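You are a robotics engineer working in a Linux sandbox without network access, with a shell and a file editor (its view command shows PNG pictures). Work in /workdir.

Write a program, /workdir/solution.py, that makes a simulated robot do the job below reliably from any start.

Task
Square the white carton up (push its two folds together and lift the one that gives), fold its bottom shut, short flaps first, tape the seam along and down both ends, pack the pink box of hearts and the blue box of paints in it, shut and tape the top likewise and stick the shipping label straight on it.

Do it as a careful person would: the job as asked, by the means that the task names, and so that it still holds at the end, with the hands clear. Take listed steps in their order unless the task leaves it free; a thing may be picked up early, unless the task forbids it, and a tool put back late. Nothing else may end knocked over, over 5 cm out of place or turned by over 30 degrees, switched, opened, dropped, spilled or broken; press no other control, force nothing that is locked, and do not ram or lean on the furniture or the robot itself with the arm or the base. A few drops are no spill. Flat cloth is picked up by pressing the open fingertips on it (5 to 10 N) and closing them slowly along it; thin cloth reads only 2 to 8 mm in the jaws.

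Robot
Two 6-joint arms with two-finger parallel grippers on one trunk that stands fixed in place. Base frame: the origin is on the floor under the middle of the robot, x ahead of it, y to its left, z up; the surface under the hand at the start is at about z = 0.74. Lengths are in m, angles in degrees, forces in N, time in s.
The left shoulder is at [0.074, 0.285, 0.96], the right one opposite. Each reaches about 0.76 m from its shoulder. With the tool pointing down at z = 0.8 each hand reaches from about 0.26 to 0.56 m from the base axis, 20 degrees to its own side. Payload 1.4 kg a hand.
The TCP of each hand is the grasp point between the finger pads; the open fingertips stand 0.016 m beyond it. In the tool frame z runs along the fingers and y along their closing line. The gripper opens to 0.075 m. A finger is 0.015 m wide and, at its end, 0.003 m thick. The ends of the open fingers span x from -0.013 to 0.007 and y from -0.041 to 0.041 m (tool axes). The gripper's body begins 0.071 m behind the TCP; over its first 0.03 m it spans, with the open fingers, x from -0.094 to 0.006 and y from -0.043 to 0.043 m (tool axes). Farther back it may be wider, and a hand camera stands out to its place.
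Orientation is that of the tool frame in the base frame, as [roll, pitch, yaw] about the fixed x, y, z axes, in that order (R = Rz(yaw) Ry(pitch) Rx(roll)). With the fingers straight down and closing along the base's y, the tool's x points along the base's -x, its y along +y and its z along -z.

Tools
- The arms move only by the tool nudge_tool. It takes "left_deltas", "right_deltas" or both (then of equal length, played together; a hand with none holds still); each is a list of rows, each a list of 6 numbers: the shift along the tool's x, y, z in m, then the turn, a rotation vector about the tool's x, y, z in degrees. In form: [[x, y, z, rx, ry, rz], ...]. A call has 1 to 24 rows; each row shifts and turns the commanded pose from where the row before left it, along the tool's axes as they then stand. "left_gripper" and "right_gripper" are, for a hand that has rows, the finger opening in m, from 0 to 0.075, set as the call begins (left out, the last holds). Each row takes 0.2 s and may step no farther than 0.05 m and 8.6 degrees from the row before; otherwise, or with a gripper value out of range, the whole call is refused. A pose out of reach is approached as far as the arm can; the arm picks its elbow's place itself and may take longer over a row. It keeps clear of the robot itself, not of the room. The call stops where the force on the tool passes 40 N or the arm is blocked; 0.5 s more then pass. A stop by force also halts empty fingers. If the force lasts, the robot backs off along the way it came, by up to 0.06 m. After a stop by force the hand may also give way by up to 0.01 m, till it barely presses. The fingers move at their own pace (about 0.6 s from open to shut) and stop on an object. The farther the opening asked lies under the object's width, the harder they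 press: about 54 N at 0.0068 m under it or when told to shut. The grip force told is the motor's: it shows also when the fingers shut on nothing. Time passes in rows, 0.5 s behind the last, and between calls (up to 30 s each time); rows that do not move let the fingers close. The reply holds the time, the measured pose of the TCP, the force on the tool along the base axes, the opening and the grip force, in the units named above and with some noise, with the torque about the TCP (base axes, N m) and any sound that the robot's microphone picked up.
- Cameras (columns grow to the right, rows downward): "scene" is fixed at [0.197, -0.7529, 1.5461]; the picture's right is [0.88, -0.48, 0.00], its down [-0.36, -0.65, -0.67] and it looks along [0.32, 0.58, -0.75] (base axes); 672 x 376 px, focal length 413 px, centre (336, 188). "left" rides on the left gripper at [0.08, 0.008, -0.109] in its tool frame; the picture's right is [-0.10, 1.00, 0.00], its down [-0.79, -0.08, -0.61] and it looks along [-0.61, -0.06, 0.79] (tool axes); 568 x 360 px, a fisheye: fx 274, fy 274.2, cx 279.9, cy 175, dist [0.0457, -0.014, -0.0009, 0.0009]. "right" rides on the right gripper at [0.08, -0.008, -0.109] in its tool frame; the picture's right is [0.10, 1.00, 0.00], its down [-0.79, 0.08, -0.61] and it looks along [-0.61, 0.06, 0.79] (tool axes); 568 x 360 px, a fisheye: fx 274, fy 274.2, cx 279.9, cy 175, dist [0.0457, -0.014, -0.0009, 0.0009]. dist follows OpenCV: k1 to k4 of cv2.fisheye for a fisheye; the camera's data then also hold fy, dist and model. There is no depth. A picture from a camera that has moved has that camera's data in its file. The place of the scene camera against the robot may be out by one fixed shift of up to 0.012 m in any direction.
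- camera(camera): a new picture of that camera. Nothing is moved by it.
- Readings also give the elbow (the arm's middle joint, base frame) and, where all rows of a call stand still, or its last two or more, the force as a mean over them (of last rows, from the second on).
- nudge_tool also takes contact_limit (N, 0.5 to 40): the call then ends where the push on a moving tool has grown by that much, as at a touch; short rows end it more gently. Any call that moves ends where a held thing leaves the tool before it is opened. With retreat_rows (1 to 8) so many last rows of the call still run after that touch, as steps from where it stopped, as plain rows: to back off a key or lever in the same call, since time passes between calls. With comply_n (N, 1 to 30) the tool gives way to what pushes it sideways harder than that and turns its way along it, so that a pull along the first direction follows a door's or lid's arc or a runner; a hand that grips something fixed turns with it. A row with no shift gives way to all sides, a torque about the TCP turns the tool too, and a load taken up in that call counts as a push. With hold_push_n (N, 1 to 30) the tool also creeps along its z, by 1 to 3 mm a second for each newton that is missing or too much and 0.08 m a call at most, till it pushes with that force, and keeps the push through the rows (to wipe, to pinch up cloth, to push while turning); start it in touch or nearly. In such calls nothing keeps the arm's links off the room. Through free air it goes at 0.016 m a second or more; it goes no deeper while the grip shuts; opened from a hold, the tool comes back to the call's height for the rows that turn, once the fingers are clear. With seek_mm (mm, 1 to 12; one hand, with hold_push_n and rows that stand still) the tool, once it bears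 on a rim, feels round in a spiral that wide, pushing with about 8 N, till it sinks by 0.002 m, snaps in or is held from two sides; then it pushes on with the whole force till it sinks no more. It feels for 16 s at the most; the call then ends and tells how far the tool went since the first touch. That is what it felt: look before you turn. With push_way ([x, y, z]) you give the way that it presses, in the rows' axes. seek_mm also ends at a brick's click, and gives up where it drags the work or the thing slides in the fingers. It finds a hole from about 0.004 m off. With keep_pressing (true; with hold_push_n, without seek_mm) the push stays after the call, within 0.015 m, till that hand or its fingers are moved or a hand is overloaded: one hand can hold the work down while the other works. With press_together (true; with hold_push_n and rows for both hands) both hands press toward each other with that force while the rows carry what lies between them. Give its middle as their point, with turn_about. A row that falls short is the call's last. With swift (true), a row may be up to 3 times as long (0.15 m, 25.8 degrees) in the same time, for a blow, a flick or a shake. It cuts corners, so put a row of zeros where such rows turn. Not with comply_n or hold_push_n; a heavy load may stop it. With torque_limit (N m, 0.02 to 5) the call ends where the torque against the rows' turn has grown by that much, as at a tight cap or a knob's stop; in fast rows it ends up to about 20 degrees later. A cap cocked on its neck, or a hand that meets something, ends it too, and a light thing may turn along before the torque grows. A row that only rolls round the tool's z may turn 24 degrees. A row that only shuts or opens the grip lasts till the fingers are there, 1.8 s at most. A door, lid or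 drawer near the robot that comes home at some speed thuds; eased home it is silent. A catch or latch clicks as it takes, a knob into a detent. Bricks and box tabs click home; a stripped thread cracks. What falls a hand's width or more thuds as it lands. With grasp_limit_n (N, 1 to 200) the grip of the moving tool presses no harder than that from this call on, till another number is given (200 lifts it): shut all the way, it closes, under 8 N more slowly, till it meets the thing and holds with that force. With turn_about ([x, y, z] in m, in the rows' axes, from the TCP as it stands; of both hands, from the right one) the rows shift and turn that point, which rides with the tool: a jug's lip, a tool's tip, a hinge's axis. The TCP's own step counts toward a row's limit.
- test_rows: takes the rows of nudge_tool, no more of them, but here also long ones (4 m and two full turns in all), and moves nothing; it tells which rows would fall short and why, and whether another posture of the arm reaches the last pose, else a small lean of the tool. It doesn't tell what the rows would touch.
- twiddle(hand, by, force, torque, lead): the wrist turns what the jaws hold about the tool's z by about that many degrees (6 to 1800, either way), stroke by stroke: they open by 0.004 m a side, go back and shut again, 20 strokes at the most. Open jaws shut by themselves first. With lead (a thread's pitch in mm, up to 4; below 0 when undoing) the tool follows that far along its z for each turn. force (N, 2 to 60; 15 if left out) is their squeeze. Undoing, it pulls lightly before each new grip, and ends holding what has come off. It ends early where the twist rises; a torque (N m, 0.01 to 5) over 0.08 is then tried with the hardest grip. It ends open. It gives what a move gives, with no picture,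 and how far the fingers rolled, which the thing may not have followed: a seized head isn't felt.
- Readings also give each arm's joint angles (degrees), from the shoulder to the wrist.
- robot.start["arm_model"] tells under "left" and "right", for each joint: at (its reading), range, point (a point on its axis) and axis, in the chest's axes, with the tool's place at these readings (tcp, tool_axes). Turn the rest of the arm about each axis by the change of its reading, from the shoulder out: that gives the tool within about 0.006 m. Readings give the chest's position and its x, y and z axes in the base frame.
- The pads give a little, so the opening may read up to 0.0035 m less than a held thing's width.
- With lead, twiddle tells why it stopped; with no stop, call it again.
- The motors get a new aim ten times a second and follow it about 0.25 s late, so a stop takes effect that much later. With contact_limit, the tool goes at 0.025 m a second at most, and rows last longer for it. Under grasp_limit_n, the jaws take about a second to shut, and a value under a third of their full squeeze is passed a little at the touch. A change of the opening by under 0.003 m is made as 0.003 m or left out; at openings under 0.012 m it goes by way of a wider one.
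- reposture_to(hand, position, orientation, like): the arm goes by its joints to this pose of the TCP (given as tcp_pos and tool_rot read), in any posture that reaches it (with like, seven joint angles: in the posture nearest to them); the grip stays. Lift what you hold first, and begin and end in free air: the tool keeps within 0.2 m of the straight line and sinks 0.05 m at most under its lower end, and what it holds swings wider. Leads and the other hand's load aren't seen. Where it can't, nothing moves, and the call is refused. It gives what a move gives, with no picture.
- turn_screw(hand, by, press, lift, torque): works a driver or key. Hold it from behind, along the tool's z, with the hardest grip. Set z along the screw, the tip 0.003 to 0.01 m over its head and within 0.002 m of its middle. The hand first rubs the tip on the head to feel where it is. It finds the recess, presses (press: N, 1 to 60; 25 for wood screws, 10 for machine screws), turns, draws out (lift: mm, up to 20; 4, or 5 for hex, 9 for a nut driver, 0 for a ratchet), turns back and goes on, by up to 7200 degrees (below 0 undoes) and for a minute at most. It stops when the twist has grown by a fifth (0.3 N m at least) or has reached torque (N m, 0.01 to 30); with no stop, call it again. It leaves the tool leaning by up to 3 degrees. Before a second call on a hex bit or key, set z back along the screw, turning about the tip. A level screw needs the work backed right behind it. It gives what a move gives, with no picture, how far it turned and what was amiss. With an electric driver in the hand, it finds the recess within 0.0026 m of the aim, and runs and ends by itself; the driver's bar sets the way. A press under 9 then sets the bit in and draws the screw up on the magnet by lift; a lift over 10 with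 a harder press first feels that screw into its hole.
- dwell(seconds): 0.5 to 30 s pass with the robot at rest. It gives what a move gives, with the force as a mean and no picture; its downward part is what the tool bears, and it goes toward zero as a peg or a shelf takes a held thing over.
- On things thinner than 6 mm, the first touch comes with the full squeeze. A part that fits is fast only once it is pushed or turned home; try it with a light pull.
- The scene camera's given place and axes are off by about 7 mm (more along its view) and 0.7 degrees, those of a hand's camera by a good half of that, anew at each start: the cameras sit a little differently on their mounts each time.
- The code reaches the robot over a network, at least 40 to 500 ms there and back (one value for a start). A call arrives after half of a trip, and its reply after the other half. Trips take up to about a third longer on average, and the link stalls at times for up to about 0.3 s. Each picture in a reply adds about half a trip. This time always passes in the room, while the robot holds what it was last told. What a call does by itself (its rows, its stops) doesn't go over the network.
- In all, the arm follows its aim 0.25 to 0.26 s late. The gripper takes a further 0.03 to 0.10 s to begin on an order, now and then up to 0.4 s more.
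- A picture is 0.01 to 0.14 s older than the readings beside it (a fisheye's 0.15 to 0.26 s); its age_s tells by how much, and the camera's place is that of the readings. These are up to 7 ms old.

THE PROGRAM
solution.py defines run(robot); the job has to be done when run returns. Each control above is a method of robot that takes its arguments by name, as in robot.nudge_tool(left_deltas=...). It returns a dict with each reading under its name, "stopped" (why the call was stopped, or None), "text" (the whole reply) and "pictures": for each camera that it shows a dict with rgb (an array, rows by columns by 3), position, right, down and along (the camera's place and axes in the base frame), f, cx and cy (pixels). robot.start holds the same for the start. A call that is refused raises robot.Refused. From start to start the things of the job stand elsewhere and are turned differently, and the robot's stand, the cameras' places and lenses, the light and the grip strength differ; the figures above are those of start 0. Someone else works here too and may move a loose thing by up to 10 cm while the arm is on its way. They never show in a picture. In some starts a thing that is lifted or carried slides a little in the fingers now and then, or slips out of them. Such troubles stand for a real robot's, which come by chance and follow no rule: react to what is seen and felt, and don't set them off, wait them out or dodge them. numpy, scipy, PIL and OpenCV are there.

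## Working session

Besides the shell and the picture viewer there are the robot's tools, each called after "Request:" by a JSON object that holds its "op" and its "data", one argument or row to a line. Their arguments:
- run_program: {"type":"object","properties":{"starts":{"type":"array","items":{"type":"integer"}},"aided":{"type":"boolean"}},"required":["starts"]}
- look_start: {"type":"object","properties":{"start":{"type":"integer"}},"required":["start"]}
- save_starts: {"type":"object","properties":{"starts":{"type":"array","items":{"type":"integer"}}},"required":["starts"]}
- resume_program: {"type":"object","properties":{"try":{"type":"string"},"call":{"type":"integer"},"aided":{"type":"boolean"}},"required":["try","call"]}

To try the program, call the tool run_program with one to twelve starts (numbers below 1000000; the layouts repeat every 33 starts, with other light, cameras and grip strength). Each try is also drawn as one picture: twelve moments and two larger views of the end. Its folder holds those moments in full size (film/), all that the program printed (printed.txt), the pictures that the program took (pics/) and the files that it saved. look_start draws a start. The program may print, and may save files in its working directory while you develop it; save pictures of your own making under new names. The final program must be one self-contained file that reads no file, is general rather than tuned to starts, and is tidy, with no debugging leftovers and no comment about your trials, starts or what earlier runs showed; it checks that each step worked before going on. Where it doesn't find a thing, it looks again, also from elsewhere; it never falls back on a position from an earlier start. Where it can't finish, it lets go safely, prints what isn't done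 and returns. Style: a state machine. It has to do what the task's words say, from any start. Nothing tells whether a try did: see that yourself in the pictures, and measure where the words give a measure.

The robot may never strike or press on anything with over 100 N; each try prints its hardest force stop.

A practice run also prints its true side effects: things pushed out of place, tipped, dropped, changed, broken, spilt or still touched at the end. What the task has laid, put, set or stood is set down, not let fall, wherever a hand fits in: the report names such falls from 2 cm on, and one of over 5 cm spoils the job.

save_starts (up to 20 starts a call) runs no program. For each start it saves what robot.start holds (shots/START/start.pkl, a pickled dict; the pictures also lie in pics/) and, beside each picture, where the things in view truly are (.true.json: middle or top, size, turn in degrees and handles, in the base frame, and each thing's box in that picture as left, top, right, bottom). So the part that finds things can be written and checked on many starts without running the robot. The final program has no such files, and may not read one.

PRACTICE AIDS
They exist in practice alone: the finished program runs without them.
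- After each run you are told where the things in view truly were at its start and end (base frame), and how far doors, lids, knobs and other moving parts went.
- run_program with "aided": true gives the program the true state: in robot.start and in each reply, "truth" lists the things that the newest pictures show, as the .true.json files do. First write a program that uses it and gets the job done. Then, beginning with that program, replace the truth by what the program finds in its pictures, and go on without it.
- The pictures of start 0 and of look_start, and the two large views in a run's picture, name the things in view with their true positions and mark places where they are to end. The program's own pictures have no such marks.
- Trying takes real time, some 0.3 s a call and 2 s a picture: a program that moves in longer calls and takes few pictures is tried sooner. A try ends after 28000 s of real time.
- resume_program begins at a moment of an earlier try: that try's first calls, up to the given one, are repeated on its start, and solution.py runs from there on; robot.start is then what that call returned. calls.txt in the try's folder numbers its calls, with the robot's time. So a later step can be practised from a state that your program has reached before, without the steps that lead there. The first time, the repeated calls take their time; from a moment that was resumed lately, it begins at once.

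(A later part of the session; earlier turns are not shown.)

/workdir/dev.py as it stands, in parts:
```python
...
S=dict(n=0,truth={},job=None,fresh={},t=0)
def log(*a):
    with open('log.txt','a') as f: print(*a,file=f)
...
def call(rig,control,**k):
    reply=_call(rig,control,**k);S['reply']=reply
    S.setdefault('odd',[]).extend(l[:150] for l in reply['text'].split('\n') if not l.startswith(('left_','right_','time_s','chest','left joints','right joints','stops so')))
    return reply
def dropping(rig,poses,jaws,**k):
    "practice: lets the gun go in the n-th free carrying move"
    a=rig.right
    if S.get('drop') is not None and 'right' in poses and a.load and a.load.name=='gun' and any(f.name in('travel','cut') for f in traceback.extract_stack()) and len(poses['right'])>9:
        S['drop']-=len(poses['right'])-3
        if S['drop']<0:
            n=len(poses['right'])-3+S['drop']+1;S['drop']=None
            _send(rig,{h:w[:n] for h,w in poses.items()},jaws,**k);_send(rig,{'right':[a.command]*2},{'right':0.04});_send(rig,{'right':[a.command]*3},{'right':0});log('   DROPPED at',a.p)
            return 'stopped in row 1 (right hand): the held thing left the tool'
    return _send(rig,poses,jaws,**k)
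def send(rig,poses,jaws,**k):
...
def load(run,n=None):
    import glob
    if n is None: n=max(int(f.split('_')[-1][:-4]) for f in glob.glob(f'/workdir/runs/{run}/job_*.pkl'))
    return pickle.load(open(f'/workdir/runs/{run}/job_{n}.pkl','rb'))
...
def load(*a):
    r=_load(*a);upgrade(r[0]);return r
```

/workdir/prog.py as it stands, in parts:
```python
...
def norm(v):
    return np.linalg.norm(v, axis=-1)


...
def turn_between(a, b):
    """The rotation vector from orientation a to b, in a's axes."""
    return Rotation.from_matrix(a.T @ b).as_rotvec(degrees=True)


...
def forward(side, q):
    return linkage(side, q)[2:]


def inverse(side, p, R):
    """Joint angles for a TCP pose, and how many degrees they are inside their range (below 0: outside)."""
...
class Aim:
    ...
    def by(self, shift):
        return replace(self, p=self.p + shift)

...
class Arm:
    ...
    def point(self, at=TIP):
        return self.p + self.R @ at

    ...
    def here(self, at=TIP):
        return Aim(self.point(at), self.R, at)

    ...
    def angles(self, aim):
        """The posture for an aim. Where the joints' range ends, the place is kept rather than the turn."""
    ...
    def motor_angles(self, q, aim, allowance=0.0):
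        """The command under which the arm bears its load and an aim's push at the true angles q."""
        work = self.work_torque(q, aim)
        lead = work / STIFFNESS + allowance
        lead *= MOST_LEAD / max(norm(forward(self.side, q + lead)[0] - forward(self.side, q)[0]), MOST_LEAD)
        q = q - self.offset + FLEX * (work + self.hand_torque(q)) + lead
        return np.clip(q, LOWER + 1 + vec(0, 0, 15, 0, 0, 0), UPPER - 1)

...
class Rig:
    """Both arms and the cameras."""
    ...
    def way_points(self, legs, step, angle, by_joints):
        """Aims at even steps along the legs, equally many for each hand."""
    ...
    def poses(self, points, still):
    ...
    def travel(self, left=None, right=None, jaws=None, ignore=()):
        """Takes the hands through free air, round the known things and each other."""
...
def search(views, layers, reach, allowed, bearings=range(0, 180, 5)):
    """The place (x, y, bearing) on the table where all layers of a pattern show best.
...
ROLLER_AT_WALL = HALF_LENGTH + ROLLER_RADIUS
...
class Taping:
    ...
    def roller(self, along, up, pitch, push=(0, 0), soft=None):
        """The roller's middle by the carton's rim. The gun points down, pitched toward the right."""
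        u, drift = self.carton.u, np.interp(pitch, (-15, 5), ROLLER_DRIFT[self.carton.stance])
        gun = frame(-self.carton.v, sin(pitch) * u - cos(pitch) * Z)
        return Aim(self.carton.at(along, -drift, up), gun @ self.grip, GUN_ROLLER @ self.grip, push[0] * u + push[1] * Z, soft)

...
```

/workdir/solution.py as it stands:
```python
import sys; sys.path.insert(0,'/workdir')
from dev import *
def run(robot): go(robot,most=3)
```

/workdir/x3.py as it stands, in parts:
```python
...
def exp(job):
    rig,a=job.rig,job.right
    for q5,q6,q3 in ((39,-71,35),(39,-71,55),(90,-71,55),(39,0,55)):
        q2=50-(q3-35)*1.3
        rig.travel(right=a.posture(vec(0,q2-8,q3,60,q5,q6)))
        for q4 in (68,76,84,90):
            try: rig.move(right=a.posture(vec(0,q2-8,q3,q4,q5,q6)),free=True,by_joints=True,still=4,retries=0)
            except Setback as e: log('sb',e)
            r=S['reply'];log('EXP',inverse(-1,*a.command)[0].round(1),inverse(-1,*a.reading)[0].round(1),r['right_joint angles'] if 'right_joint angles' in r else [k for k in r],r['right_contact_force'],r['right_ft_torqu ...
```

View /workdir/runs/111_start88/film.png

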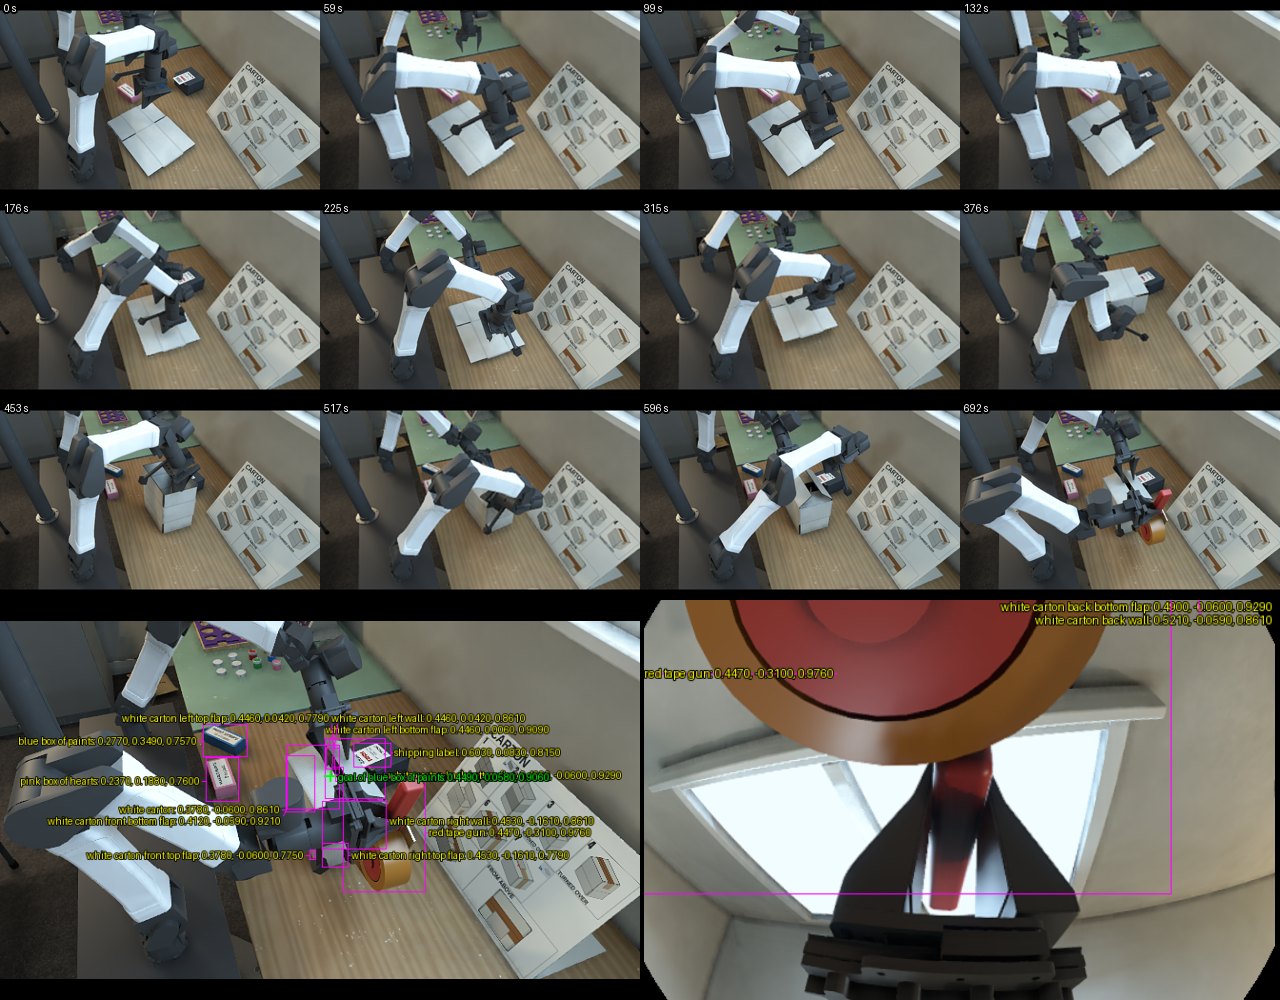

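```bash
cd /workdir && grep -h "up_right_wall:2564" runs/111_*/log.txt | cut -c1-130; cat > t61.py <<'E'
from dev import *
import glob,re
for d in sorted(glob.glob('runs/111_*')):
    ns=[int(l.split()[1][1:]) for l in open(d+'/log.txt') if l.startswith('==') and l.split()[-1]=='tape']
    for n in ns:
        job,st,T=load(d[5:],n)
        t=job.taping;g=t.roller(ROLLER_AT_WALL+0.055,-0.04,-15);a=job.right
        q=a.angles(g)
        print(d[9:],job.scene.carton.stance,job.scene.carton.state[:3],'slant %.0f'%t.slant,'cmd',a.motor_angles(q,g).round(0),'off4 %.1f'%a.offset[3])
E
python3 t61.py; cat x60.py
```

```text
#251 454s lay/up_right_wall:2564 r e[3 1 1] 0d F[-4 -1 3] R4 g22 L46/7 H[46 -13 -11][-46 5 3] BW=90 Bb=90 Fb=90 Lb=90 Rb=90 Bt=2 |
#482 930s lay/up_right_wall:2564 r e[4 1 1] 0d F[-5 -2 5] R5 g22 L43/7 H[45 -14 2][-48 4 -8] BW=90 Lb=90 Bt=90 Ft=90 Lt=90 Rt=90 |
#273 500s lay/up_right_wall:2564 r e[6 -2 3] 1d F[-6 -2 5] R5 g22 L48/8 H[48 -15 -2][-45 2 12] BW=90 Bb=90 Fb=90 Lb=90 Rb=90 Bt=2 
#506 996s lay/up_right_wall:2564 r e[6 -2 2] 2d F[-11 -4 9] R1 g22 H[50 -15 11][-44 2 6] BW=90 Lb=90 Bt=90 Ft=90 Lt=90 Rt=90 |530 
#591 1173s lay/up_right_wall:2564 r e[2 -1 -2] 2d F[-9 -3 9] R5 g22 L45/9 H[48 -16 7][-45 1 7] BW=90 Lb=90 Bt=90 Ft=90 Lt=90 Rt=90
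#242 404s lay/up_right_wall:2564 r e[2 0 0] 1d F[0 0 0] R5 g22 L50/7 H[45 -16 -7][-48 1 6] BW=92 Bb=90 Fb=90 Lb=90 Rb=90 |375 -70 
#468 863s lay/up_right_wall:2564 r e[-2 -1 -2] 0d F[1 1 -1] R5 g22 L46/7 H[45 -17 -6][-49 0 -2] BW=92 Bt=90 Ft=90 Lt=90 Rt=90 |522
#359 680s lay/up_right_wall:2564 r e[-11 1 -14] 3d F[5 3 -8] R3 g22 L60/10 H[48 -10 5][-45 8 17] BW=92 Bb=87 Fb=88 Lb=90 Rb=90 |37
#360 683s lay/up_right_wall:2564 l e[3 -3 11] 1d F[0 0 2] R5 g44 L81/7 r e[-3 1 -2] 1d F[1 1 -5] R3 g22 L48/8 H[48 -10 4][-44 8 17
#270 517s lay/up_right_wall:2564 r e[-2 0 -1] 0d F[1 0 -1] R5 g22 L48/6 H[44 -19 -12][-48 -3 5] BW=90 Bb=90 Fb=90 Lb=90 Rb=90 |366
#513 1046s lay/up_right_wall:2564 r e[-5 0 -6] 1d F[0 0 0] R1 g22 H[45 -20 -8][-48 -2 -7] BW=90 Lb=90 Bt=90 Ft=90 Lt=90 Rt=90 |511
#258 517s lay/up_right_wall:2564 r e[0 2 -1] 0d F[-5 -3 5] R5 g22 L47/7 H[44 -21 -4][-48 -1 10] BW=90 Bb=90 Fb=90 Lb=90 Rb=90 |374
#484 1050s lay/up_right_wall:2564 r e[1 -1 0] 0d F[0 0 0] R3 g22 L42/7 H[45 -20 1][-49 -3 3] BW=90 Lb=90 Bt=90 Ft=90 Lt=90 Rt=90 |
#309 596s lay/up_right_wall:2564 r e[-1 1 3] 0d F[2 1 -1] R5 g22 L44/8 H[47 -10 0][-46 6 15] BW=90 Bb=90 Fb=90 Lb=90 Rb=90 |371 -7
#534 1095s lay/up_right_wall:2564 r e[-2 -1 0] 0d F[2 1 -1] R6 g22 L43/8 H[51 -12 10][-42 7 7] BW=90 Lb=90 Bt=90 Ft=90 Lt=90 Rt=90
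#266 576s lay/up_right_wall:2564 r e[-1 -1 1] 0d F[2 1 -1] R5 g22 L46/7 H[43 -19 -11][-50 -1 4] BW=90 Bb=90 Fb=90 Lb=90 |365 -68 8
#493 1130s lay/up_right_wall:2564 r e[0 0 -2] 0d F[-1 0 0] R1 g22 H[44 -19 -3][-49 -1 0] BW=90 Lb=90 Bt=90 Ft=90 Lt=90 |521 -77 79
#580 1348s lay/up_right_wall:2564 r e[-2 2 2] 0d F[-1 -1 2] R6 g22 L44/8 H[43 -19 -3][-49 -2 -3] BW=90 Lb=90 Bt=90 Ft=90 Lt=90 |51
#261 484s lay/up_right_wall:2564 r e[-1 -2 -2] 0d F[3 1 -2] R5 g22 L49/7 H[47 -16 -3][-45 1 10] BW=90 Bb=90 Fb=90 Lb=90 Rb=90 |380
#486 980s lay/up_right_wall:2564 r e[-4 0 -4] 1d F[2 1 -2] R4 g22 L48/7 H[47 -17 5][-45 2 2] BW=90 Lb=90 Bt=90 Ft=90 Lt=90 Rt=90 |
#269 599s lay/up_right_wall:2564 r e[0 -1 2] 0d F[4 1 -3] R4 g22 L47/7 H[47 -14 -5][-44 2 11] BW=93 Bb=90 Fb=90 Lb=90 Rb=90 |369 -
#516 1212s lay/up_right_wall:2564 r e[0 0 1] 0d F[1 0 0] R5 g22 L44/8 H[47 -15 1][-47 2 2] BW=92 Lb=90 Bt=90 Ft=90 Lt=90 Rt=90 |52
#317 591s lay/up_right_wall:2564 r e[3 -1 3] 1d F[-1 0 1] R3 g22 H[43 -14 -12][-50 2 1] BW=91 Bb=90 Fb=90 Lb=90 Rb=90 Bt=2 |385 -5
#548 1114s lay/up_right_wall:2564 r e[-4 0 -3] 1d F[-1 0 2] R4 g22 L47/8 H[46 -17 -4][-48 1 -3] BW=91 Lb=90 Bt=90 Ft=90 Lt=90 Rt=9
#234 487s lay/up_right_wall:2564 r e[-1 1 1] 0d F[0 0 0] R6 g22 L48/7 H[44 -16 0][-49 1 12] BW=91 Bb=90 Fb=90 Lb=90 |383 -64 861 y
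#459 1021s lay/up_right_wall:2564 r e[-1 -2 0] 0d F[3 1 -2] R6 g22 L44/7 H[46 -15 12][-48 2 11] BW=91 Lb=90 Bt=90 Ft=90 Lt=90 |528
start84 bottom up [  0.442  -0.064 -87.862] slant 9 cmd [ -5. -16. 156. -69.  85.  16.] off4 -0.3
start84 upright [  0.441  -0.073 -84.456] slant -5 cmd [-12.  -8. 154. -61.  71.  14.] off4 -0.3
start86 bottom up [  0.432  -0.058 -84.074] slant 10 cmd [ -7. -15. 157. -75.  78.  16.] off4 3.4
start86 upright [  0.452  -0.073 -88.771] slant 1 cmd [-10.  -8. 161. -78.  78.  14.] off4 3.4
start86 upright [  0.451  -0.069 -88.118] slant 1 cmd [-10.  -8. 161. -78.  77.  14.] off4 3.4
start87 bottom up [  0.448  -0.058 -83.265] slant 10 cmd [ -6.  -4. 148. -70.  80.  19.] off4 -4.0
start87 upright [  0.45   -0.07  -89.881] slant 4 cmd [ -7.   1. 160. -81.  84.  17.] off4 -4.0
start88 bottom up [  0.442  -0.065 -90.333] slant 8 cmd [ -5. -25. 159. -68.  87.  19.] off4 6.0
start91 bottom up [  0.447  -0.063 -88.815] slant 12 cmd [ -5. -11. 156. -74.  89.  20.] off4 -3.6
start91 upright [  0.448  -0.078 -87.47 ] slant 2 cmd [-11.  -2. 158. -75.  78.  20.] off4 -3.6
start92 bottom up [  0.441  -0.062 -82.755] slant 9 cmd [ -8.  -7. 150. -71.  79.  20.] off4 -1.6
start92 upright [  0.449  -0.068 -87.163] slant 2 cmd [ -9.  -1. 158. -77.  80.  18.] off4 -1.6
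start93 bottom up [  0.437  -0.074 -83.292] slant 10 cmd [-11. -10. 153. -74.  75.  23.] off4 1.4
start93 upright [  0.438  -0.077 -88.818] slant -1 cmd [-11. -11. 161. -71.  76.  19.] off4 1.4
start94 bottom up [  0.438  -0.059 -84.418] slant 10 cmd [ -7.  -9. 153. -71.  82.  19.] off4 -2.5
start94 upright [  0.448  -0.073 -89.359] slant 3 cmd [ -9.  -2. 161. -79.  82.  18.] off4 -2.5
start94 upright [  0.449  -0.079 -87.616] slant 2 cmd [-11.  -1. 158. -76.  78.  18.] off4 -2.5
start95 bottom up [  0.447  -0.058 -83.715] slant 9 cmd [ -6.  -9. 151. -72.  80.  20.] off4 0.7
start95 upright [  0.445  -0.074 -85.79 ] slant 0 cmd [-11.  -4. 157. -73.  75.  18.] off4 0.7
start96 bottom up [  0.438  -0.066 -89.349] slant 11 cmd [ -5. -15. 158. -73.  87.  16.] off4 -1.2
start96 upright [  0.45   -0.077 -87.248] slant 1 cmd [-11.  -2. 157. -75.  77.  16.] off4 -1.2
start97 bottom up [  0.461  -0.046 -82.281] slant 9 cmd [ -3.  -4. 147. -70.  82.  16.] off4 -1.6
start97 upright [  0.449  -0.074 -88.217] slant 2 cmd [ -9.  -3. 160. -77.  81.  15.] off4 -1.6
start98 bottom up [  0.45   -0.054 -82.939] slant 9 cmd [ -5.  -8. 149. -71.  80.  17.] off4 1.3
start98 upright [  0.451  -0.075 -87.221] slant 1 cmd [-10.  -4. 158. -76.  78.  15.] off4 1.3
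from dev import *
import dev
class J(Job):
    def mess(self):
        for k in range(3):
            self.handling.push(self.scene.carton,vec(0.44,-0.3,-55))
            log('   expected',self.scene.carton.state[:3])
            self.rig.travel(rest('left'),rest('right'));self.scene.find_carton();log('   found',self.scene.carton.state[:3])
        return self.next_step()
_go=dev.go
def go(robot,**k): _go(robot,cls=J,**k)
```

```bash
cd /workdir && cat > solution.py <<'E'
import sys; sys.path.insert(0,'/workdir')
from dev import *
def run(robot):
    rig=Rig(robot);a=rig.right
    def rows(qs):
        way=[a.command]+[forward(a.side,np.array(q,float)) for q in qs]
        return [[*map(float,R.T@(p2-p)),*map(float,turn_between(R,R2))] for (p,R),(p2,R2) in zip(way,way[1:])]
    q0=inverse(a.side,*a.reading)[0]
    for q in ([-5,-10,155,-70,87,19],[-5,-20,158,-68,87,19],[-5,-25,159,-68,87,19],[-5,-25,161,-68,87,19],[-5,-30,161,-68,87,19],[-5,-35,163,-60,87,19],[-5,-10,165,-75,87,19]):
        r=robot.test_rows(right_deltas=rows(np.linspace(q0,q,13)[1:]))
        print(q,r['text'][:400].replace('\n',' | '))
    for q in ([-5,-10,155,-70,87,19],[-5,-20,158,-68,87,19],[-5,-25,159,-68,87,19],[-5,-30,161,-68,87,19]):
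        q0=inverse(a.side,*a.command)[0]
        n=max(2,int(np.abs(q-q0).max()/5))
        way=list(zip(*forward(a.side,np.linspace(q0,q,n+1)[1:])))
        s=rig.send({'right':way+way[-1:]*4},{})
        print(q,s,inverse(a.side,*a.reading)[0].round(1),[l for l in S['reply']['text'].split('\n') if 'right_joint' in l or 'right joints' in l or 'right hand' in l])
E
```

```text
(no output)
```

Request:
{"op": "run_program", "data": {
  "starts": [88],
  "aided": true
}}

```text
start 88: the program ran to its end; ended at 16 s after 12 calls; force stops 0; side effects: none; picture: runs/112_start88/film.png
truly, at the start (base frame, m): white carton middle [0.319, -0.073, 0.742], turned -73.0 degrees; pink box of hearts middle [0.316, 0.127, 0.76], turned 25.0 degrees; white carton inside top [0.276, -0.086, 0.813], turned -73.0 degrees; blue box of paints middle [0.473, 0.169, 0.757], turned -120.0 degrees; shipping label middle [0.603, 0.083, 0.815], turned -78.0 degrees; white carton back wall middle [0.36, -0.207, 0.751], turned to 178.0 degrees (shut 90.0, open 0.0); white carton back bottom flap middle [0.278, -0.232, 0.751], turned to 0.0 degrees (shut 90.0, open 0.0); white carton front bottom flap middle [0.236, -0.098, 0.742], turned to 0.0 degrees (shut 90.0, open 0.0); white carton left wall middle [0.31, -0.044, 0.748], turned to 2.0 degrees (shut 90.0, open 0.0); white carton left bottom flap middle [0.231, -0.069, 0.748], turned to 0.0 degrees (shut 90.0, open 0.0); white carton right wall middle [0.369, -0.236, 0.744], turned to 2.0 degrees (shut 90.0, open 0.0); white carton right bottom flap middle [0.29, -0.26, 0.744], turned to -0.0 degrees (shut 90.0, open 0.0); white carton back top flap middle [0.443, -0.181, 0.751], turned to 0.0 degrees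 (shut 90.0, open 0.0); white carton front top flap middle [0.401, -0.048, 0.742], turned to 0.0 degrees (shut 90.0, open 0.0); white carton left top flap middle [0.389, -0.02, 0.748], turned to 0.0 degrees (shut 90.0, open 0.0); label feeder middle [0.635, 0.089, 0.777], turned -78.0 degrees
truly, at the end (base frame, m): white carton middle [0.319, -0.073, 0.742], turned -73.0 degrees; pink box of hearts middle [0.316, 0.127, 0.76], turned 25.0 degrees; white carton inside top [0.276, -0.086, 0.813], turned -73.0 degrees; blue box of paints middle [0.473, 0.169, 0.757], turned -120.0 degrees; shipping label middle [0.603, 0.083, 0.815], turned -78.0 degrees; white carton left top flap middle [0.389, -0.02, 0.748], turned to 0.0 degrees (shut 90.0, open 0.0); white carton left wall middle [0.31, -0.044, 0.748], turned to 2.0 degrees (shut 90.0, open 0.0); white carton front top flap middle [0.401, -0.048, 0.742], turned to 0.0 degrees (shut 90.0, open 0.0); white carton left bottom flap middle [0.231, -0.069, 0.748], turned to 0.0 degrees (shut 90.0, open 0.0); white carton front bottom flap middle [0.236, -0.098, 0.742], turned to 0.0 degrees (shut 90.0, open 0.0); white carton right wall middle [0.369, -0.236, 0.744], turned to 2.0 degrees (shut 90.0, open 0.0); white carton back top flap middle [0.443, -0.181, 0.751], turned to 0.0 degrees (shut 90.0, open 0.0); white carton back wall middle [0.36, -0.207, 0.751], turned to 178.0 degrees (shut 90.0, open 0.0); label feeder middle [0.635, 0.089, 0.777], turned -78.0 degrees; white carton right bottom flap middle [0.29, -0.26, 0.744], turned to -0.0 degrees (shut 90.0, open 0.0); white carton back bottom flap middle [0.278, -0.232, 0.751], turned to 0.0 degrees (shut 90.0, open 0.0)
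truly, parts that move: white carton back wall turns from 90 (shut) to 0 (open) degrees: 178 at the start, 178 to 178 on the way, 178 at the end; white carton back bottom flap turns from 90 (shut) to 0 (open) degrees: 0 at the start, 0 to 0 on the way, 0 at the end; white carton front bottom flap turns from 90 (shut) to 0 (open) degrees: 0 at the start, 0 to 0 on the way, 0 at the end; white carton left wall turns from 90 (shut) to 0 (open) degrees: 2 at the start, 2 to 2 on the way, 2 at the end; white carton left bottom flap turns from 90 (shut) to 0 (open) degrees: 0 at the start, 0 to 0 on the way, 0 at the end; white carton right wall turns from 90 (shut) to 0 (open) degrees: 2 at the start, 2 to 2 on the way, 2 at the end; white carton right bottom flap turns from 90 (shut) to 0 (open) degrees: -0 at the start, -0 to -0 on the way, -0 at the end; white carton back top flap turns from 90 (shut) to 0 (open) degrees: 0 at the start, 0 to 0 on the way, 0 at the end
[-5, -10, 155, -70, 87, 19] every row is in reach
[-5, -20, 158, -68, 87, 19] every row is in reach
[-5, -25, 159, -68, 87, 19] every row is in reach
[-5, -25, 161, -68, 87, 19] every row is in reach
[-5, -30, 161, -68, 87, 19] every row is in reach
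[-5, -35, 163, -60, 87, 19] every row is in reach
[-5, -10, 165, -75, 87, 19] every row is in reach
[-5, -10, 155, -70, 87, 19] None [ -4.6  -9.  154.1 -68.9  87.2  19.6] ['right_joint angles: [-4.6, -9.1, 0.0, 154.2, -68.8, 87.2, 19.6]', "right joints allow a turn about the tool's z of: [80.0, -120.0]"]
[-5, -20, 158, -68, 87, 19] None [ -4.7 -19.3 157.2 -67.2  87.   19.5] ['right_joint angles: [-4.7, -19.4, 0.0, 157.2, -67.1, 87.1, 19.5]', "right joints allow a turn about the tool's z of: [80.0, -120.0]"]
[-5, -25, 159, -68, 87, 19] None [ -4.8 -24.4 158.  -66.6  87.   19.2] ['right_joint angles: [-4.9, -24.3, 0.0, 158.1, -66.7, 87.0, 19.3]', "right joints allow a turn about the tool's z of: [80.0, -110.0]"]
[-5, -30, 161, -68, 87, 19] None [ -4.8 -29.9 160.3 -66.8  87.   19.2] ['right_joint angles: [-4.9, -29.9, 0.0, 160.3, -66.7, 86.9, 19.2]', "right joints allow a turn about the tool's z of: [70.0, -110.0]"]
```

```bash
cd /workdir && cat > t62.py <<'E'
import glob,re,collections
ok=collections.defaultdict(list);bad=[]
for f in glob.glob('runs/1[01]*/log.txt'):
    for l in open(f):
        if not l.startswith('#') or ' pic ' in l: continue
        for m in re.finditer(r' ([lr]) e\[[^]]*\] \d+d F\[[^]]*\] R(\d+) g\d+(?: L(\d+)/(\d+))?',l):
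            h,R,L,J=m.groups()
            if 'blocked' in l:
                if {'l':'left','r':'right'}[h]+' hand' in l: bad.append((f[5:-8],l.split()[2],h,R,L,J,re.search(r'row \d+',l).group()))
            elif 'stopped' not in l and L: ok[int(R)].append((int(L),int(J),l.split()[2],h))
for R in sorted(ok): print(R,len(ok[R]),sorted(ok[R])[-3:])
for b in bad: print(b)
E
python3 t62.py
```

```text
1 3 [(350, 65, 'put_down/put:1758', 'r'), (404, 110, 'lay/up_right_wall:2474', 'r'), (469, 86, 'put_down/put:1758', 'r')]
2 7 [(105, 15, 'put_down/put:1758', 'r'), (207, 78, 'lay/up_right_wall:2474', 'r'), (361, 104, 'lay/up_right_wall:2474', 'r')]
3 8 [(51, 9, 'up_right_wall/roll:2468', 'r'), (55, 10, 'up_right_wall/roll:2468', 'r'), (203, 47, 'put_down/put:1758', 'r')]
4 33 [(50, 6, 'lay/up_right_wall:2498', 'r'), (50, 8, 'lay/up_right_wall:2474', 'r'), (54, 7, 'recover/draw_back:591', 'r')]
5 142 [(61, 9, 'up_right_wall/roll:2468', 'r'), (63, 9, 'up_right_wall/roll:2492', 'r'), (66, 7, 'up_right_wall/roll:2468', 'r')]
6 443 [(69, 10, 'up_right_wall/roll:2558', 'r'), (69, 11, 'along_seam/roll:2492', 'r'), (196, 44, 'lay/cut:2519', 'r')]
7 499 [(78, 10, 'lay/down_left_wall:2499', 'l'), (78, 11, 'lay/down_left_wall:2589', 'l'), (79, 8, 'fold_long_flaps/long_flaps:2451', 'l')]
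8 380 [(80, 8, 'lay/down_left_wall:2589', 'l'), (80, 9, 'fold_long_flaps/long_flaps:2287', 'l'), (80, 9, 'fold_long_flaps/long_flaps:2387', 'l')]
9 466 [(81, 11, 'lay/down_left_wall:2422', 'l'), (82, 8, 'fold_long_flaps/long_flaps:2451', 'l'), (82, 9, 'fold_long_flaps/long_flaps:2364', 'l')]
10 369 [(82, 8, 'fold_long_flaps/long_flaps:2364', 'l'), (82, 8, 'fold_long_flaps/long_flaps:2387', 'l'), (82, 8, 'fold_long_flaps/long_flaps:2387', 'l')]
11 280 [(82, 8, 'lay/down_left_wall:2589', 'l'), (83, 9, 'take_gun/clasp:2408', 'l'), (190, 27, 'pick/hover:1705', 'r')]
12 188 [(83, 7, 'take_gun/clasp:2408', 'l'), (83, 9, 'take_gun/clasp:2408', 'l'), (95, 11, 'rake/go:1714', 'r')]
13 182 [(83, 6, 'take_gun/clasp:2432', 'l'), (84, 6, 'take_gun/clasp:2408', 'l'), (189, 19, 'pick/hover:1705', 'r')]
14 124 [(82, 6, 'take_gun/clasp:2496', 'l'), (83, 8, 'take_gun/clasp:2408', 'l'), (84, 6, 'take_gun/clasp:2408', 'l')]
15 145 [(83, 16, 'open_sheet/lift_fold:2219', 'r'), (83, 17, 'open_sheet/lift_fold:2219', 'r'), (84, 16, 'open_sheet/lift_fold:2095', 'r')]
16 139 [(84, 16, 'open_sheet/lift_fold:2219', 'r'), (84, 17, 'open_sheet/lift_fold:2219', 'r'), (85, 16, 'open_sheet/lift_fold:2219', 'r')]
17 97 [(84, 16, 'open_sheet/lift_fold:2196', 'r'), (84, 16, 'open_sheet/lift_fold:2196', 'r'), (84, 17, 'open_sheet/lift_fold:2196', 'r')]
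18 30 [(83, 18, 'open_sheet/lift_fold:2095', 'r'), (83, 18, 'open_sheet/lift_fold:2196', 'r'), (85, 18, 'open_sheet/lift_fold:2173', 'r')]
19 12 [(81, 18, 'open_sheet/lift_fold:2219', 'r'), (82, 19, 'open_sheet/lift_fold:2173', 'r'), (87, 9, 'square_up/over_bend:2201', 'r')]
20 2 [(82, 19, 'open_sheet/lift_fold:2196', 'r'), (87, 9, 'square_up/over_bend:2124', 'r')]
21 3 [(52, 7, 'square_up/over_bend:2224', 'r'), (87, 8, 'square_up/over_bend:2124', 'r'), (87, 8, 'square_up/over_bend:2224', 'r')]
22 6 [(86, 9, 'square_up/over_bend:2247', 'r'), (87, 9, 'square_up/over_bend:2201', 'r'), (93, 9, 'square_up/over_bend:2247', 'r')]
23 7 [(87, 8, 'square_up/over_bend:2124', 'r'), (87, 9, 'square_up/over_bend:2201', 'r'), (88, 9, 'square_up/over_bend:2224', 'r')]
24 4 [(85, 8, 'square_up/over_bend:2247', 'r'), (86, 8, 'square_up/over_bend:2247', 'r'), (87, 9, 'square_up/over_bend:2247', 'r')]
25 1 [(91, 9, 'square_up/over_bend:2224', 'r')]
27 3 [(81, 9, 'square_up/over_bend:2224', 'r'), (81, 9, 'square_up/over_bend:2224', 'r'), (83, 8, 'square_up/over_bend:2201', 'r')]
28 2 [(52, 6, 'square_up/over_bend:2201', 'r'), (77, 9, 'square_up/over_bend:2247', 'r')]
29 2 [(73, 9, 'square_up/over_bend:2124', 'r'), (81, 9, 'square_up/over_bend:2201', 'r')]
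31 3 [(49, 7, 'r', 'r'), (73, 7, 'square_up/over_bend:2224', 'r'), (77, 7, 'square_up/over_bend:2201', 'r')]
35 1 [(74, 7, 'square_up/over_bend:2247', 'r')]
('105_start55', 'r', 'r', '6', '65', '8', 'row 1')
('103_start58', 'up_right_wall/roll:2468', 'r', '0', '78', '9', 'row 8')
('103_start58', 'up_right_wall/roll:2468', 'r', '1', '67', '9', 'row 12')
('103_start58', 'up_right_wall/roll:2468', 'r', '1', '77', '9', 'row 8')
('103_start58', 'up_right_wall/roll:2468', 'r', '2', '68', '10', 'row 12')
('103_start58', 'up_right_wall/roll:2468', 'r', '1', '82', '10', 'row 8')
('103_start58', 'up_right_wall/roll:2468', 'r', '1', '64', '10', 'row 11')
('103_start58', 'up_right_wall/roll:2468', 'r', '1', '75', '9', 'row 8')
('106_start66', 'down_left_wall/roll:2492', 'r', '3', None, None, 'row 3')
('111_start88', 'lay/up_right_wall:2564', 'r', '3', '60', '10', 'row 9')
('111_start88', 'lay/up_right_wall:2564', 'r', '3', '48', '8', 'row 12')
('111_start88', 'recover/draw_back:587', 'r', '2', '51', '7', 'row 6')
('111_start88', 'recover/draw_back:587', 'r', '3', '70', '9', 'row 4')
('111_start88', 'recover/draw_back:587', 'r', '4', '49', '7', 'row 6')
('111_start88', 'recover/draw_back:587', 'r', '4', '53', '8', 'row 4')
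('101_start55', 'lay/up_right_wall:2397', 'r', '3', '52', '16', 'row 10')
('101_start55', 'lay/up_right_wall:2397', 'r', '3', None, None, 'row 12')
('101_start55', 'recover/draw_back:579', 'r', '2', '53', '7', 'row 6')
('101_start55', 'recover/draw_back:579', 'r', '2', '54', '6', 'row 4')
('101_start55', 'recover/draw_back:579', 'r', '3', '52', '7', 'row 6')
('101_start55', 'recover/draw_back:579', 'r', '3', '48', '7', 'row 4')
('101_start55', 'recover/draw_back:579', 'r', '3', '54', '7', 'row 6')
('101_start55', 'recover/draw_back:579', 'r', '2', '45', '6', 'row 4')
('103_start56', 'up_right_wall/roll:2468', 'r', '1', '74', '10', 'row 8')
('106_start75', 'lay/down_left_wall:2523', 'l', '4', '82', '10', 'row 7')
('101_start54', 'up_right_wall/roll:2391', 'r', '1', '76', '9', 'row 8')
('101_start54', 'up_right_wall/roll:2391', 'r', '1', '73', '9', 'row 8')
('103_start50', 'rake/go:1714', 'r', '1', '96', '11', 'row 11')
('103_start50', 'rake/go:1714', 'r', '3', '100', '11', 'row 6')
```

```bash
cd /workdir && cat > x61.py <<'E'
from dev import *
import dev
class J(Job):
    def mess(self):
        rig,t,a=self.rig,self.taping,self.right
        g=t.roller(ROLLER_AT_WALL+0.055,-0.04,-15)
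        def to(aim,still=2,tag=''):
            pts=rig.way_points({'right':[aim]},0.03,6,True);poses=rig.poses(pts,still);a.aim=aim
            s=rig.send(poses,{});r=S['reply']
            print(tag,len(poses['right']),s and s[:50],'lag',((poses['right'][-1][0]-a.reading[0])*1e3).round(),'%.0f'%norm(turn_between(poses['right'][-1][1],a.reading[1])),'F',r['right_contact_force'],'T',r['right_ft_torque'],'q',inverse(a.side,*a.reading)[0].round(0))
            if s: a.aim=a.here(aim.at)
        print('base',a.base[0],self.left.base[0])
        rig.travel(right=g.by(0.05*X-0.02*Y))
        for dx in (0.05,0.04,0.03,0.02,0.01,0,-0.01): to(g.by(dx*X),2,dx)
        for st in (0,1,6): to(g.by(-0.01*Z),st,'still%d'%st);to(g,st,'still%d'%st)
        for dz in (-0.02,-0.04,0.03): to(g.by(dz*Z),2,'dz%s'%dz)
        for dy in (-0.03,-0.06): to(g.by(dy*Y),2,'dy%s'%dy)
_go=dev.go
def go(robot,**k): _go(robot,cls=J,**k)
E
M=x61 ./rs 111_start88 357 "state='mess',most=0"
```

```text
(no output)
```

Request:
{"op": "resume_program", "data": {
  "try": "111_start88",
  "call": 357,
  "aided": true
}}

```text
start 88: the program ran to its end; ended at 684 s after 2 calls; force stops 1, the hardest at 40 N; side effects: ro carton back bottom is still touched; ro carton front bottom is still touched; ro gun is still touched; ro gun does not stay where it was left; picture: runs/113_start88/film.png
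truly, at the start (base frame, m): white carton middle [0.319, -0.073, 0.742], turned -73.0 degrees; pink box of hearts middle [0.316, 0.127, 0.76], turned 25.0 degrees; white carton inside top [0.276, -0.086, 0.813], turned -73.0 degrees; blue box of paints middle [0.473, 0.169, 0.757], turned -120.0 degrees; shipping label middle [0.603, 0.083, 0.815], turned -78.0 degrees; white carton back wall middle [0.36, -0.207, 0.751], turned to 178.0 degrees (shut 90.0, open 0.0); white carton back bottom flap middle [0.278, -0.232, 0.751], turned to 0.0 degrees (shut 90.0, open 0.0); white carton front bottom flap middle [0.236, -0.098, 0.742], turned to 0.0 degrees (shut 90.0, open 0.0); white carton left wall middle [0.31, -0.044, 0.748], turned to 2.0 degrees (shut 90.0, open 0.0); white carton left bottom flap middle [0.231, -0.069, 0.748], turned to 0.0 degrees (shut 90.0, open 0.0); white carton right wall middle [0.369, -0.236, 0.744], turned to 2.0 degrees (shut 90.0, open 0.0); white carton right bottom flap middle [0.29, -0.26, 0.744], turned to -0.0 degrees (shut 90.0, open 0.0); white carton back top flap middle [0.443, -0.181, 0.751], turned to 0.0 degrees (shut 90.0, open 0.0); white carton front top flap middle [0.401, -0.048, 0.742], turned to 0.0 degrees (shut 90.0, open 0.0); white carton left top flap middle [0.389, -0.02, 0.748], turned to 0.0 degrees (shut 90.0, open 0.0); label feeder middle [0.635, 0.089, 0.777], turned -78.0 degrees
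truly, at the end (base frame, m): white carton middle [0.377, -0.06, 0.861], turned -88.0 degrees; pink box of hearts middle [0.237, 0.188, 0.76], turned 1.0 degrees; blue box of paints middle [0.277, 0.349, 0.757], turned -143.0 degrees; shipping label middle [0.603, 0.083, 0.815], turned -78.0 degrees; white carton left bottom flap middle [0.446, 0.007, 0.909], turned to 89.5 degrees (shut 90.0, open 0.0); white carton back bottom flap middle [0.486, -0.06, 0.915], turned to 85.9 degrees (shut 90.0, open 0.0); white carton front bottom flap middle [0.413, -0.059, 0.914], turned to 86.8 degrees (shut 90.0, open 0.0); red tape gun middle [0.501, -0.331, 0.991], turned 96.0 degrees; white carton left wall middle [0.446, 0.042, 0.861], turned to 88.4 degrees (shut 90.0, open 0.0); white carton back wall middle [0.521, -0.059, 0.861], turned to 91.6 degrees (shut 90.0, open 0.0); white carton left top flap middle [0.446, 0.042, 0.779], turned to 0.0 degrees (shut 90.0, open 0.0); white carton back top flap middle [0.521, -0.059, 0.775], turned to 0.9 degrees (shut 90.0, open 0.0); white carton front top flap middle [0.378, -0.06, 0.775], turned to 0.9 degrees (shut 90.0, open 0.0); white carton right top flap middle [0.453, -0.161, 0.779], turned to 0.1 degrees (shut 90.0, open 0.0); label feeder middle [0.635, 0.089, 0.777], turned -78.0 degrees; carton leaflet middle [0.737, -0.321, 0.873], turned -90.0 degrees
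truly, parts that move: white carton back wall turns from 90 (shut) to 0 (open) degrees: 178 at the start, 45 to 178 on the way, 91.6 at the end; white carton back bottom flap turns from 90 (shut) to 0 (open) degrees: 0 at the start, -1.5 to 90.3 on the way, 85.9 at the end; white carton front bottom flap turns from 90 (shut) to 0 (open) degrees: 0 at the start, -3 to 90.3 on the way, 86.8 at the end; white carton left wall turns from 90 (shut) to 0 (open) degrees: 2 at the start, 2 to 135 on the way, 88.4 at the end; white carton left bottom flap turns from 90 (shut) to 0 (open) degrees: 0 at the start, 0 to 128.9 on the way, 89.5 at the end; white carton right wall turns from 90 (shut) to 0 (open) degrees: 2 at the start, 2 to 135 on the way, 88.4 at the end; white carton right bottom flap turns from 90 (shut) to 0 (open) degrees: -0 at the start, -0 to 123 on the way, 89.5 at the end; white carton back top flap turns from 90 (shut) to 0 (open) degrees: 0 at the start, -1.3 to 2.8 on the way, 0.9 at the end
base [ 0.032  0.005 -0.006] [-0.006  0.001  0.001]
```

```bash
cd /workdir && cut -c1-400 runs/113_start88/log.txt; cat > t63.py <<'E'
from dev import *
import glob
for d in sorted(glob.glob('runs/111_*'))+['runs/101_start55','runs/105_start55']:
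    try: job,st,T=load(d[5:])
    except Exception as e: print(d,e);continue
    print(d[5:],*[(a.base[0]*1e3).round() for a in job.rig.arms.values()],*[Rotation.from_matrix(a.base[1]).as_rotvec(degrees=True).round(1) for a in job.rig.arms.values()],job.left.offset.round(1),job.right.offset.round(1))
E
python3 t63.py
```

```text
== #357 0s mess
#358 680s  r e[-57 -7 -44] 22d F[0 2 -4] R3 g22 L149/22 q[-18 -9 153 -53 80 29] c[-8 -11 148 -75 85 19] T[0 0 -3] H[49 -8 4][-44 10 17] BW=92 Bb=87 Fb=88 Lb=90 Rb=90 |377 -60 861 y-88 t90 >> ['stopped in row 24 (right hand): the arm was blocked; the commanded pose is now the measured one']
#359 684s  l e[3 -3 11] 2d F[0 0 2] R6 g44 L81/7 r e[-4 1 -5] 1d F[-3 0 -2] R3 g22 L57/8 H[48 -9 5][-45 8 17] BW=92 Bb=87 Fb=88 Lb=90 Rb=90 |377 -60 861 y-88 t90 >> ['stopped in row 12 (right hand): the arm was blocked; the commanded pose is now the measured one']
!! SETBACK Setback stopped in row 12 (right hand): the arm was blocked; the commanded pose is now the measured one [('mess', 13), ('travel', 676), ('move', 538), ('after_stop', 562), ('move', 538), ('after_stop', 565)]
111_start84 [9. 1. 0.] [12. -0. -2.] [-0.  -0.8 -0. ] [ 0.1 -0.4 -0. ] [ 0.2  0.9 -0.5 -2.3 -0.   3.2] [-0.6  0.   0.2 -0.3 -0.3  0.3]
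111_start86 [ 1. -2.  3.] [28. -1. -4.] [-0.1 -0.6 -0. ] [-0.1 -1.   0. ] [ 0.8  0.7  0.2 -1.7  2.7  2. ] [0.3 0.8 0.4 3.4 1.7 1.1]
111_start87 [14. -3. -1.] [-4.  4. -0.] [-0.  -0.4 -0. ] [ 0.1 -0.5 -0. ] [ 0.2  0.2  0.4  1.7  1.6 -2. ] [-0.2 -0.1  0.1 -4.  -0.2 -1.4]
111_start88 [-6.  1.  1.] [32.  5. -6.] [ 0.  -0.2 -0. ] [ 0.3 -0.9 -0. ] [ 0.1  0.2  0.  -0.9 -0.8 -0.6] [-0.8  0.3  0.4  6.  -0.1 -3.2]
111_start91 [14. -3.  2.] [-4.  0. -2.] [-0.1 -0.6  0. ] [-0.1 -0.1 -0. ] [-0.2  0.7  0.2 -0.2  1.7 -4.3] [-0.2 -0.2 -0.3 -3.6 -1.9 -3.8]
111_start92 [ 6.  1. -1.] [12.  2. -1.] [ 0.1 -0.3 -0. ] [ 0.1 -1.  -0. ] [ 0.1  0.   0.5  1.4  1.9 -0.3] [-0.1  0.3  0.6 -1.6 -1.5 -2.5]
111_start93 [17. -2.  2.] [16.  4. -3.] [-0.  -1.2 -0. ] [ 0.1 -0.9 -0. ] [ 0.5  0.9  0.8 -1.   0.7  1.2] [-0.5  0.6  0.1  1.4  0.8 -4.7]
111_start94 [18.  2. -2.] [ 5.  1. -0.] [-0.  -0.6  0. ] [ 0.1 -0.6  0. ] [-0.1  0.4  0.5  2.2  0.8  2.1] [ 0.4  0.   0.5 -2.5 -0.4 -2.6]
111_start95 [ 5. -5.  1.] [15.  2. -3.] [-0.2 -0.2 -0. ] [ 0.1 -0.9 -0. ] [0.5 0.1 0.2 1.5 2.1 2.2] [-0.3  0.6  0.2  0.7 -0.5 -2.8]
111_start96 [11.  3. -1.] [ 7.  0. -1.] [ 0.2 -0.4  0. ] [ 0.1 -0.7 -0. ] [-0.8  0.6  0.1  1.2 -2.6 -1.3] [-0.1  0.2  0.2 -1.2  0.1 -0.6]
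111_start97 [11.  3. -0.] [ 3. -1. -2.] [ 0.1 -0.9  0. ] [ 0.  -0.3 -0. ] [-0.1  0.7 -0.1 -2.2 -0.5 -1.1] [-0.8 -0.1 -0.3 -1.6 -1.4  1.1]
111_start98 [7. 2. 1.] [14.  1. -3.] [ 0.  -0.4 -0. ] [ 0.1 -0.8 -0. ] [ 0.2  0.4  0.3  0.5  0.5 -0.7] [-0.6  0.2  0.5  1.3 -0.8 -0.1]
101_start55 [-9.  2.  1.] [26.  3. -4.] [ 0.2 -0.1  0. ] [ 0.1 -0.6 -0. ] [-0.3  0.2  0.  -1.  -0.9 -0.2] [-0.5  0.6  0.1  6.  -0.1 -3.4]
105_start55 [-9.  4.  2.] [28.  3. -5.] [ 0.2 -0.1  0. ] [ 0.2 -0.6 -0. ] [-0.3  0.4 -0.  -1.1 -0.9 -0.2] [-0.5  0.6 -0.   6.2 -0.  -3.4]
```

View /workdir/runs/113_start88/film.png

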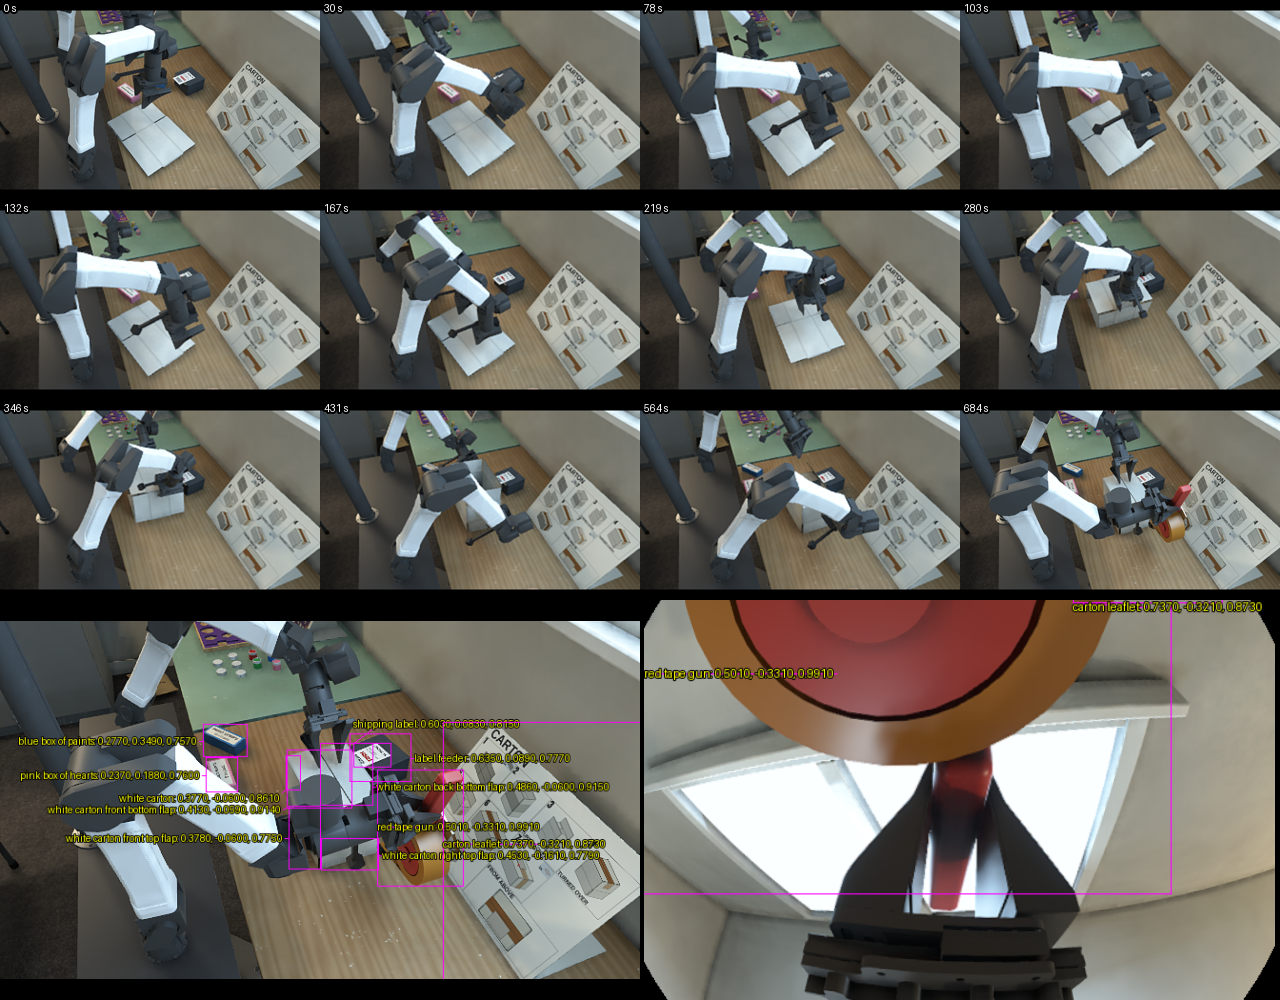

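```bash
cd /workdir && cat > x61.py <<'E'
from dev import *
import dev
class J(Job):
    def mess(self):
        rig,t,a=self.rig,self.taping,self.right
        g=t.roller(ROLLER_AT_WALL+0.055,-0.04,-15)
        def to(aim,still=2,tag='',**k):
            pts=rig.way_points({'right':[aim]},0.03,6,True);poses=rig.poses(pts,still);a.aim=aim
            try: s=rig.send(poses,{},**k)
            except Setback as e: log('X',tag,e);return
            r=S['reply']
            log('X',tag,len(poses['right']),s and s[8:50],'lag',((poses['right'][-1][0]-a.reading[0])*1e3).round(),'%.0f'%norm(turn_between(poses['right'][-1][1],a.reading[1])),'F',r['right_contact_force'],'e',((a.point(aim.at)-aim.p)*1e3).round(),'q',inverse(a.side,*a.reading)[0].round(0))
            if s and tag=='sag':
                for _ in range(2):
                    r=rig.call('dwell',seconds=0.5);log('X   dwell e',((a.point(aim.at)-aim.p)*1e3).round(),r['right_contact_force'])
            if s: a.aim=a.here(aim.at)
        to(g.by(0.05*X-0.02*Y));to(g.by(0.05*X-0.02*Y),2,'sag');to(g.by(0.05*X-0.02*Y))
        for dx in (0.03,0.01,0,0.02,0.04): to(g.by(dx*X),2,dx)
        for dz in (-0.02,-0.04,-0.02,0,0.03): to(g.by(dz*Z),2,'dz%s'%dz)
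        for name,k in (('swift',dict(swift=True)),('contact',dict(contact_limit=40)),('torque',dict(torque_limit=5)),('comply',dict(comply_n=30))):
            for d in (0*Z,-0.02*Y,0.02*Z): to(g.by(d),2,name,**k)
_go=dev.go
def go(robot,**k): _go(robot,cls=J,**k)
E
M=x61 ./rs 111_start88 357 "state='mess',most=0"; grep -n "up_right_wall" runs/105_start55/log.txt | head -14 | cut -c1-150
```

```text
(no output)
```

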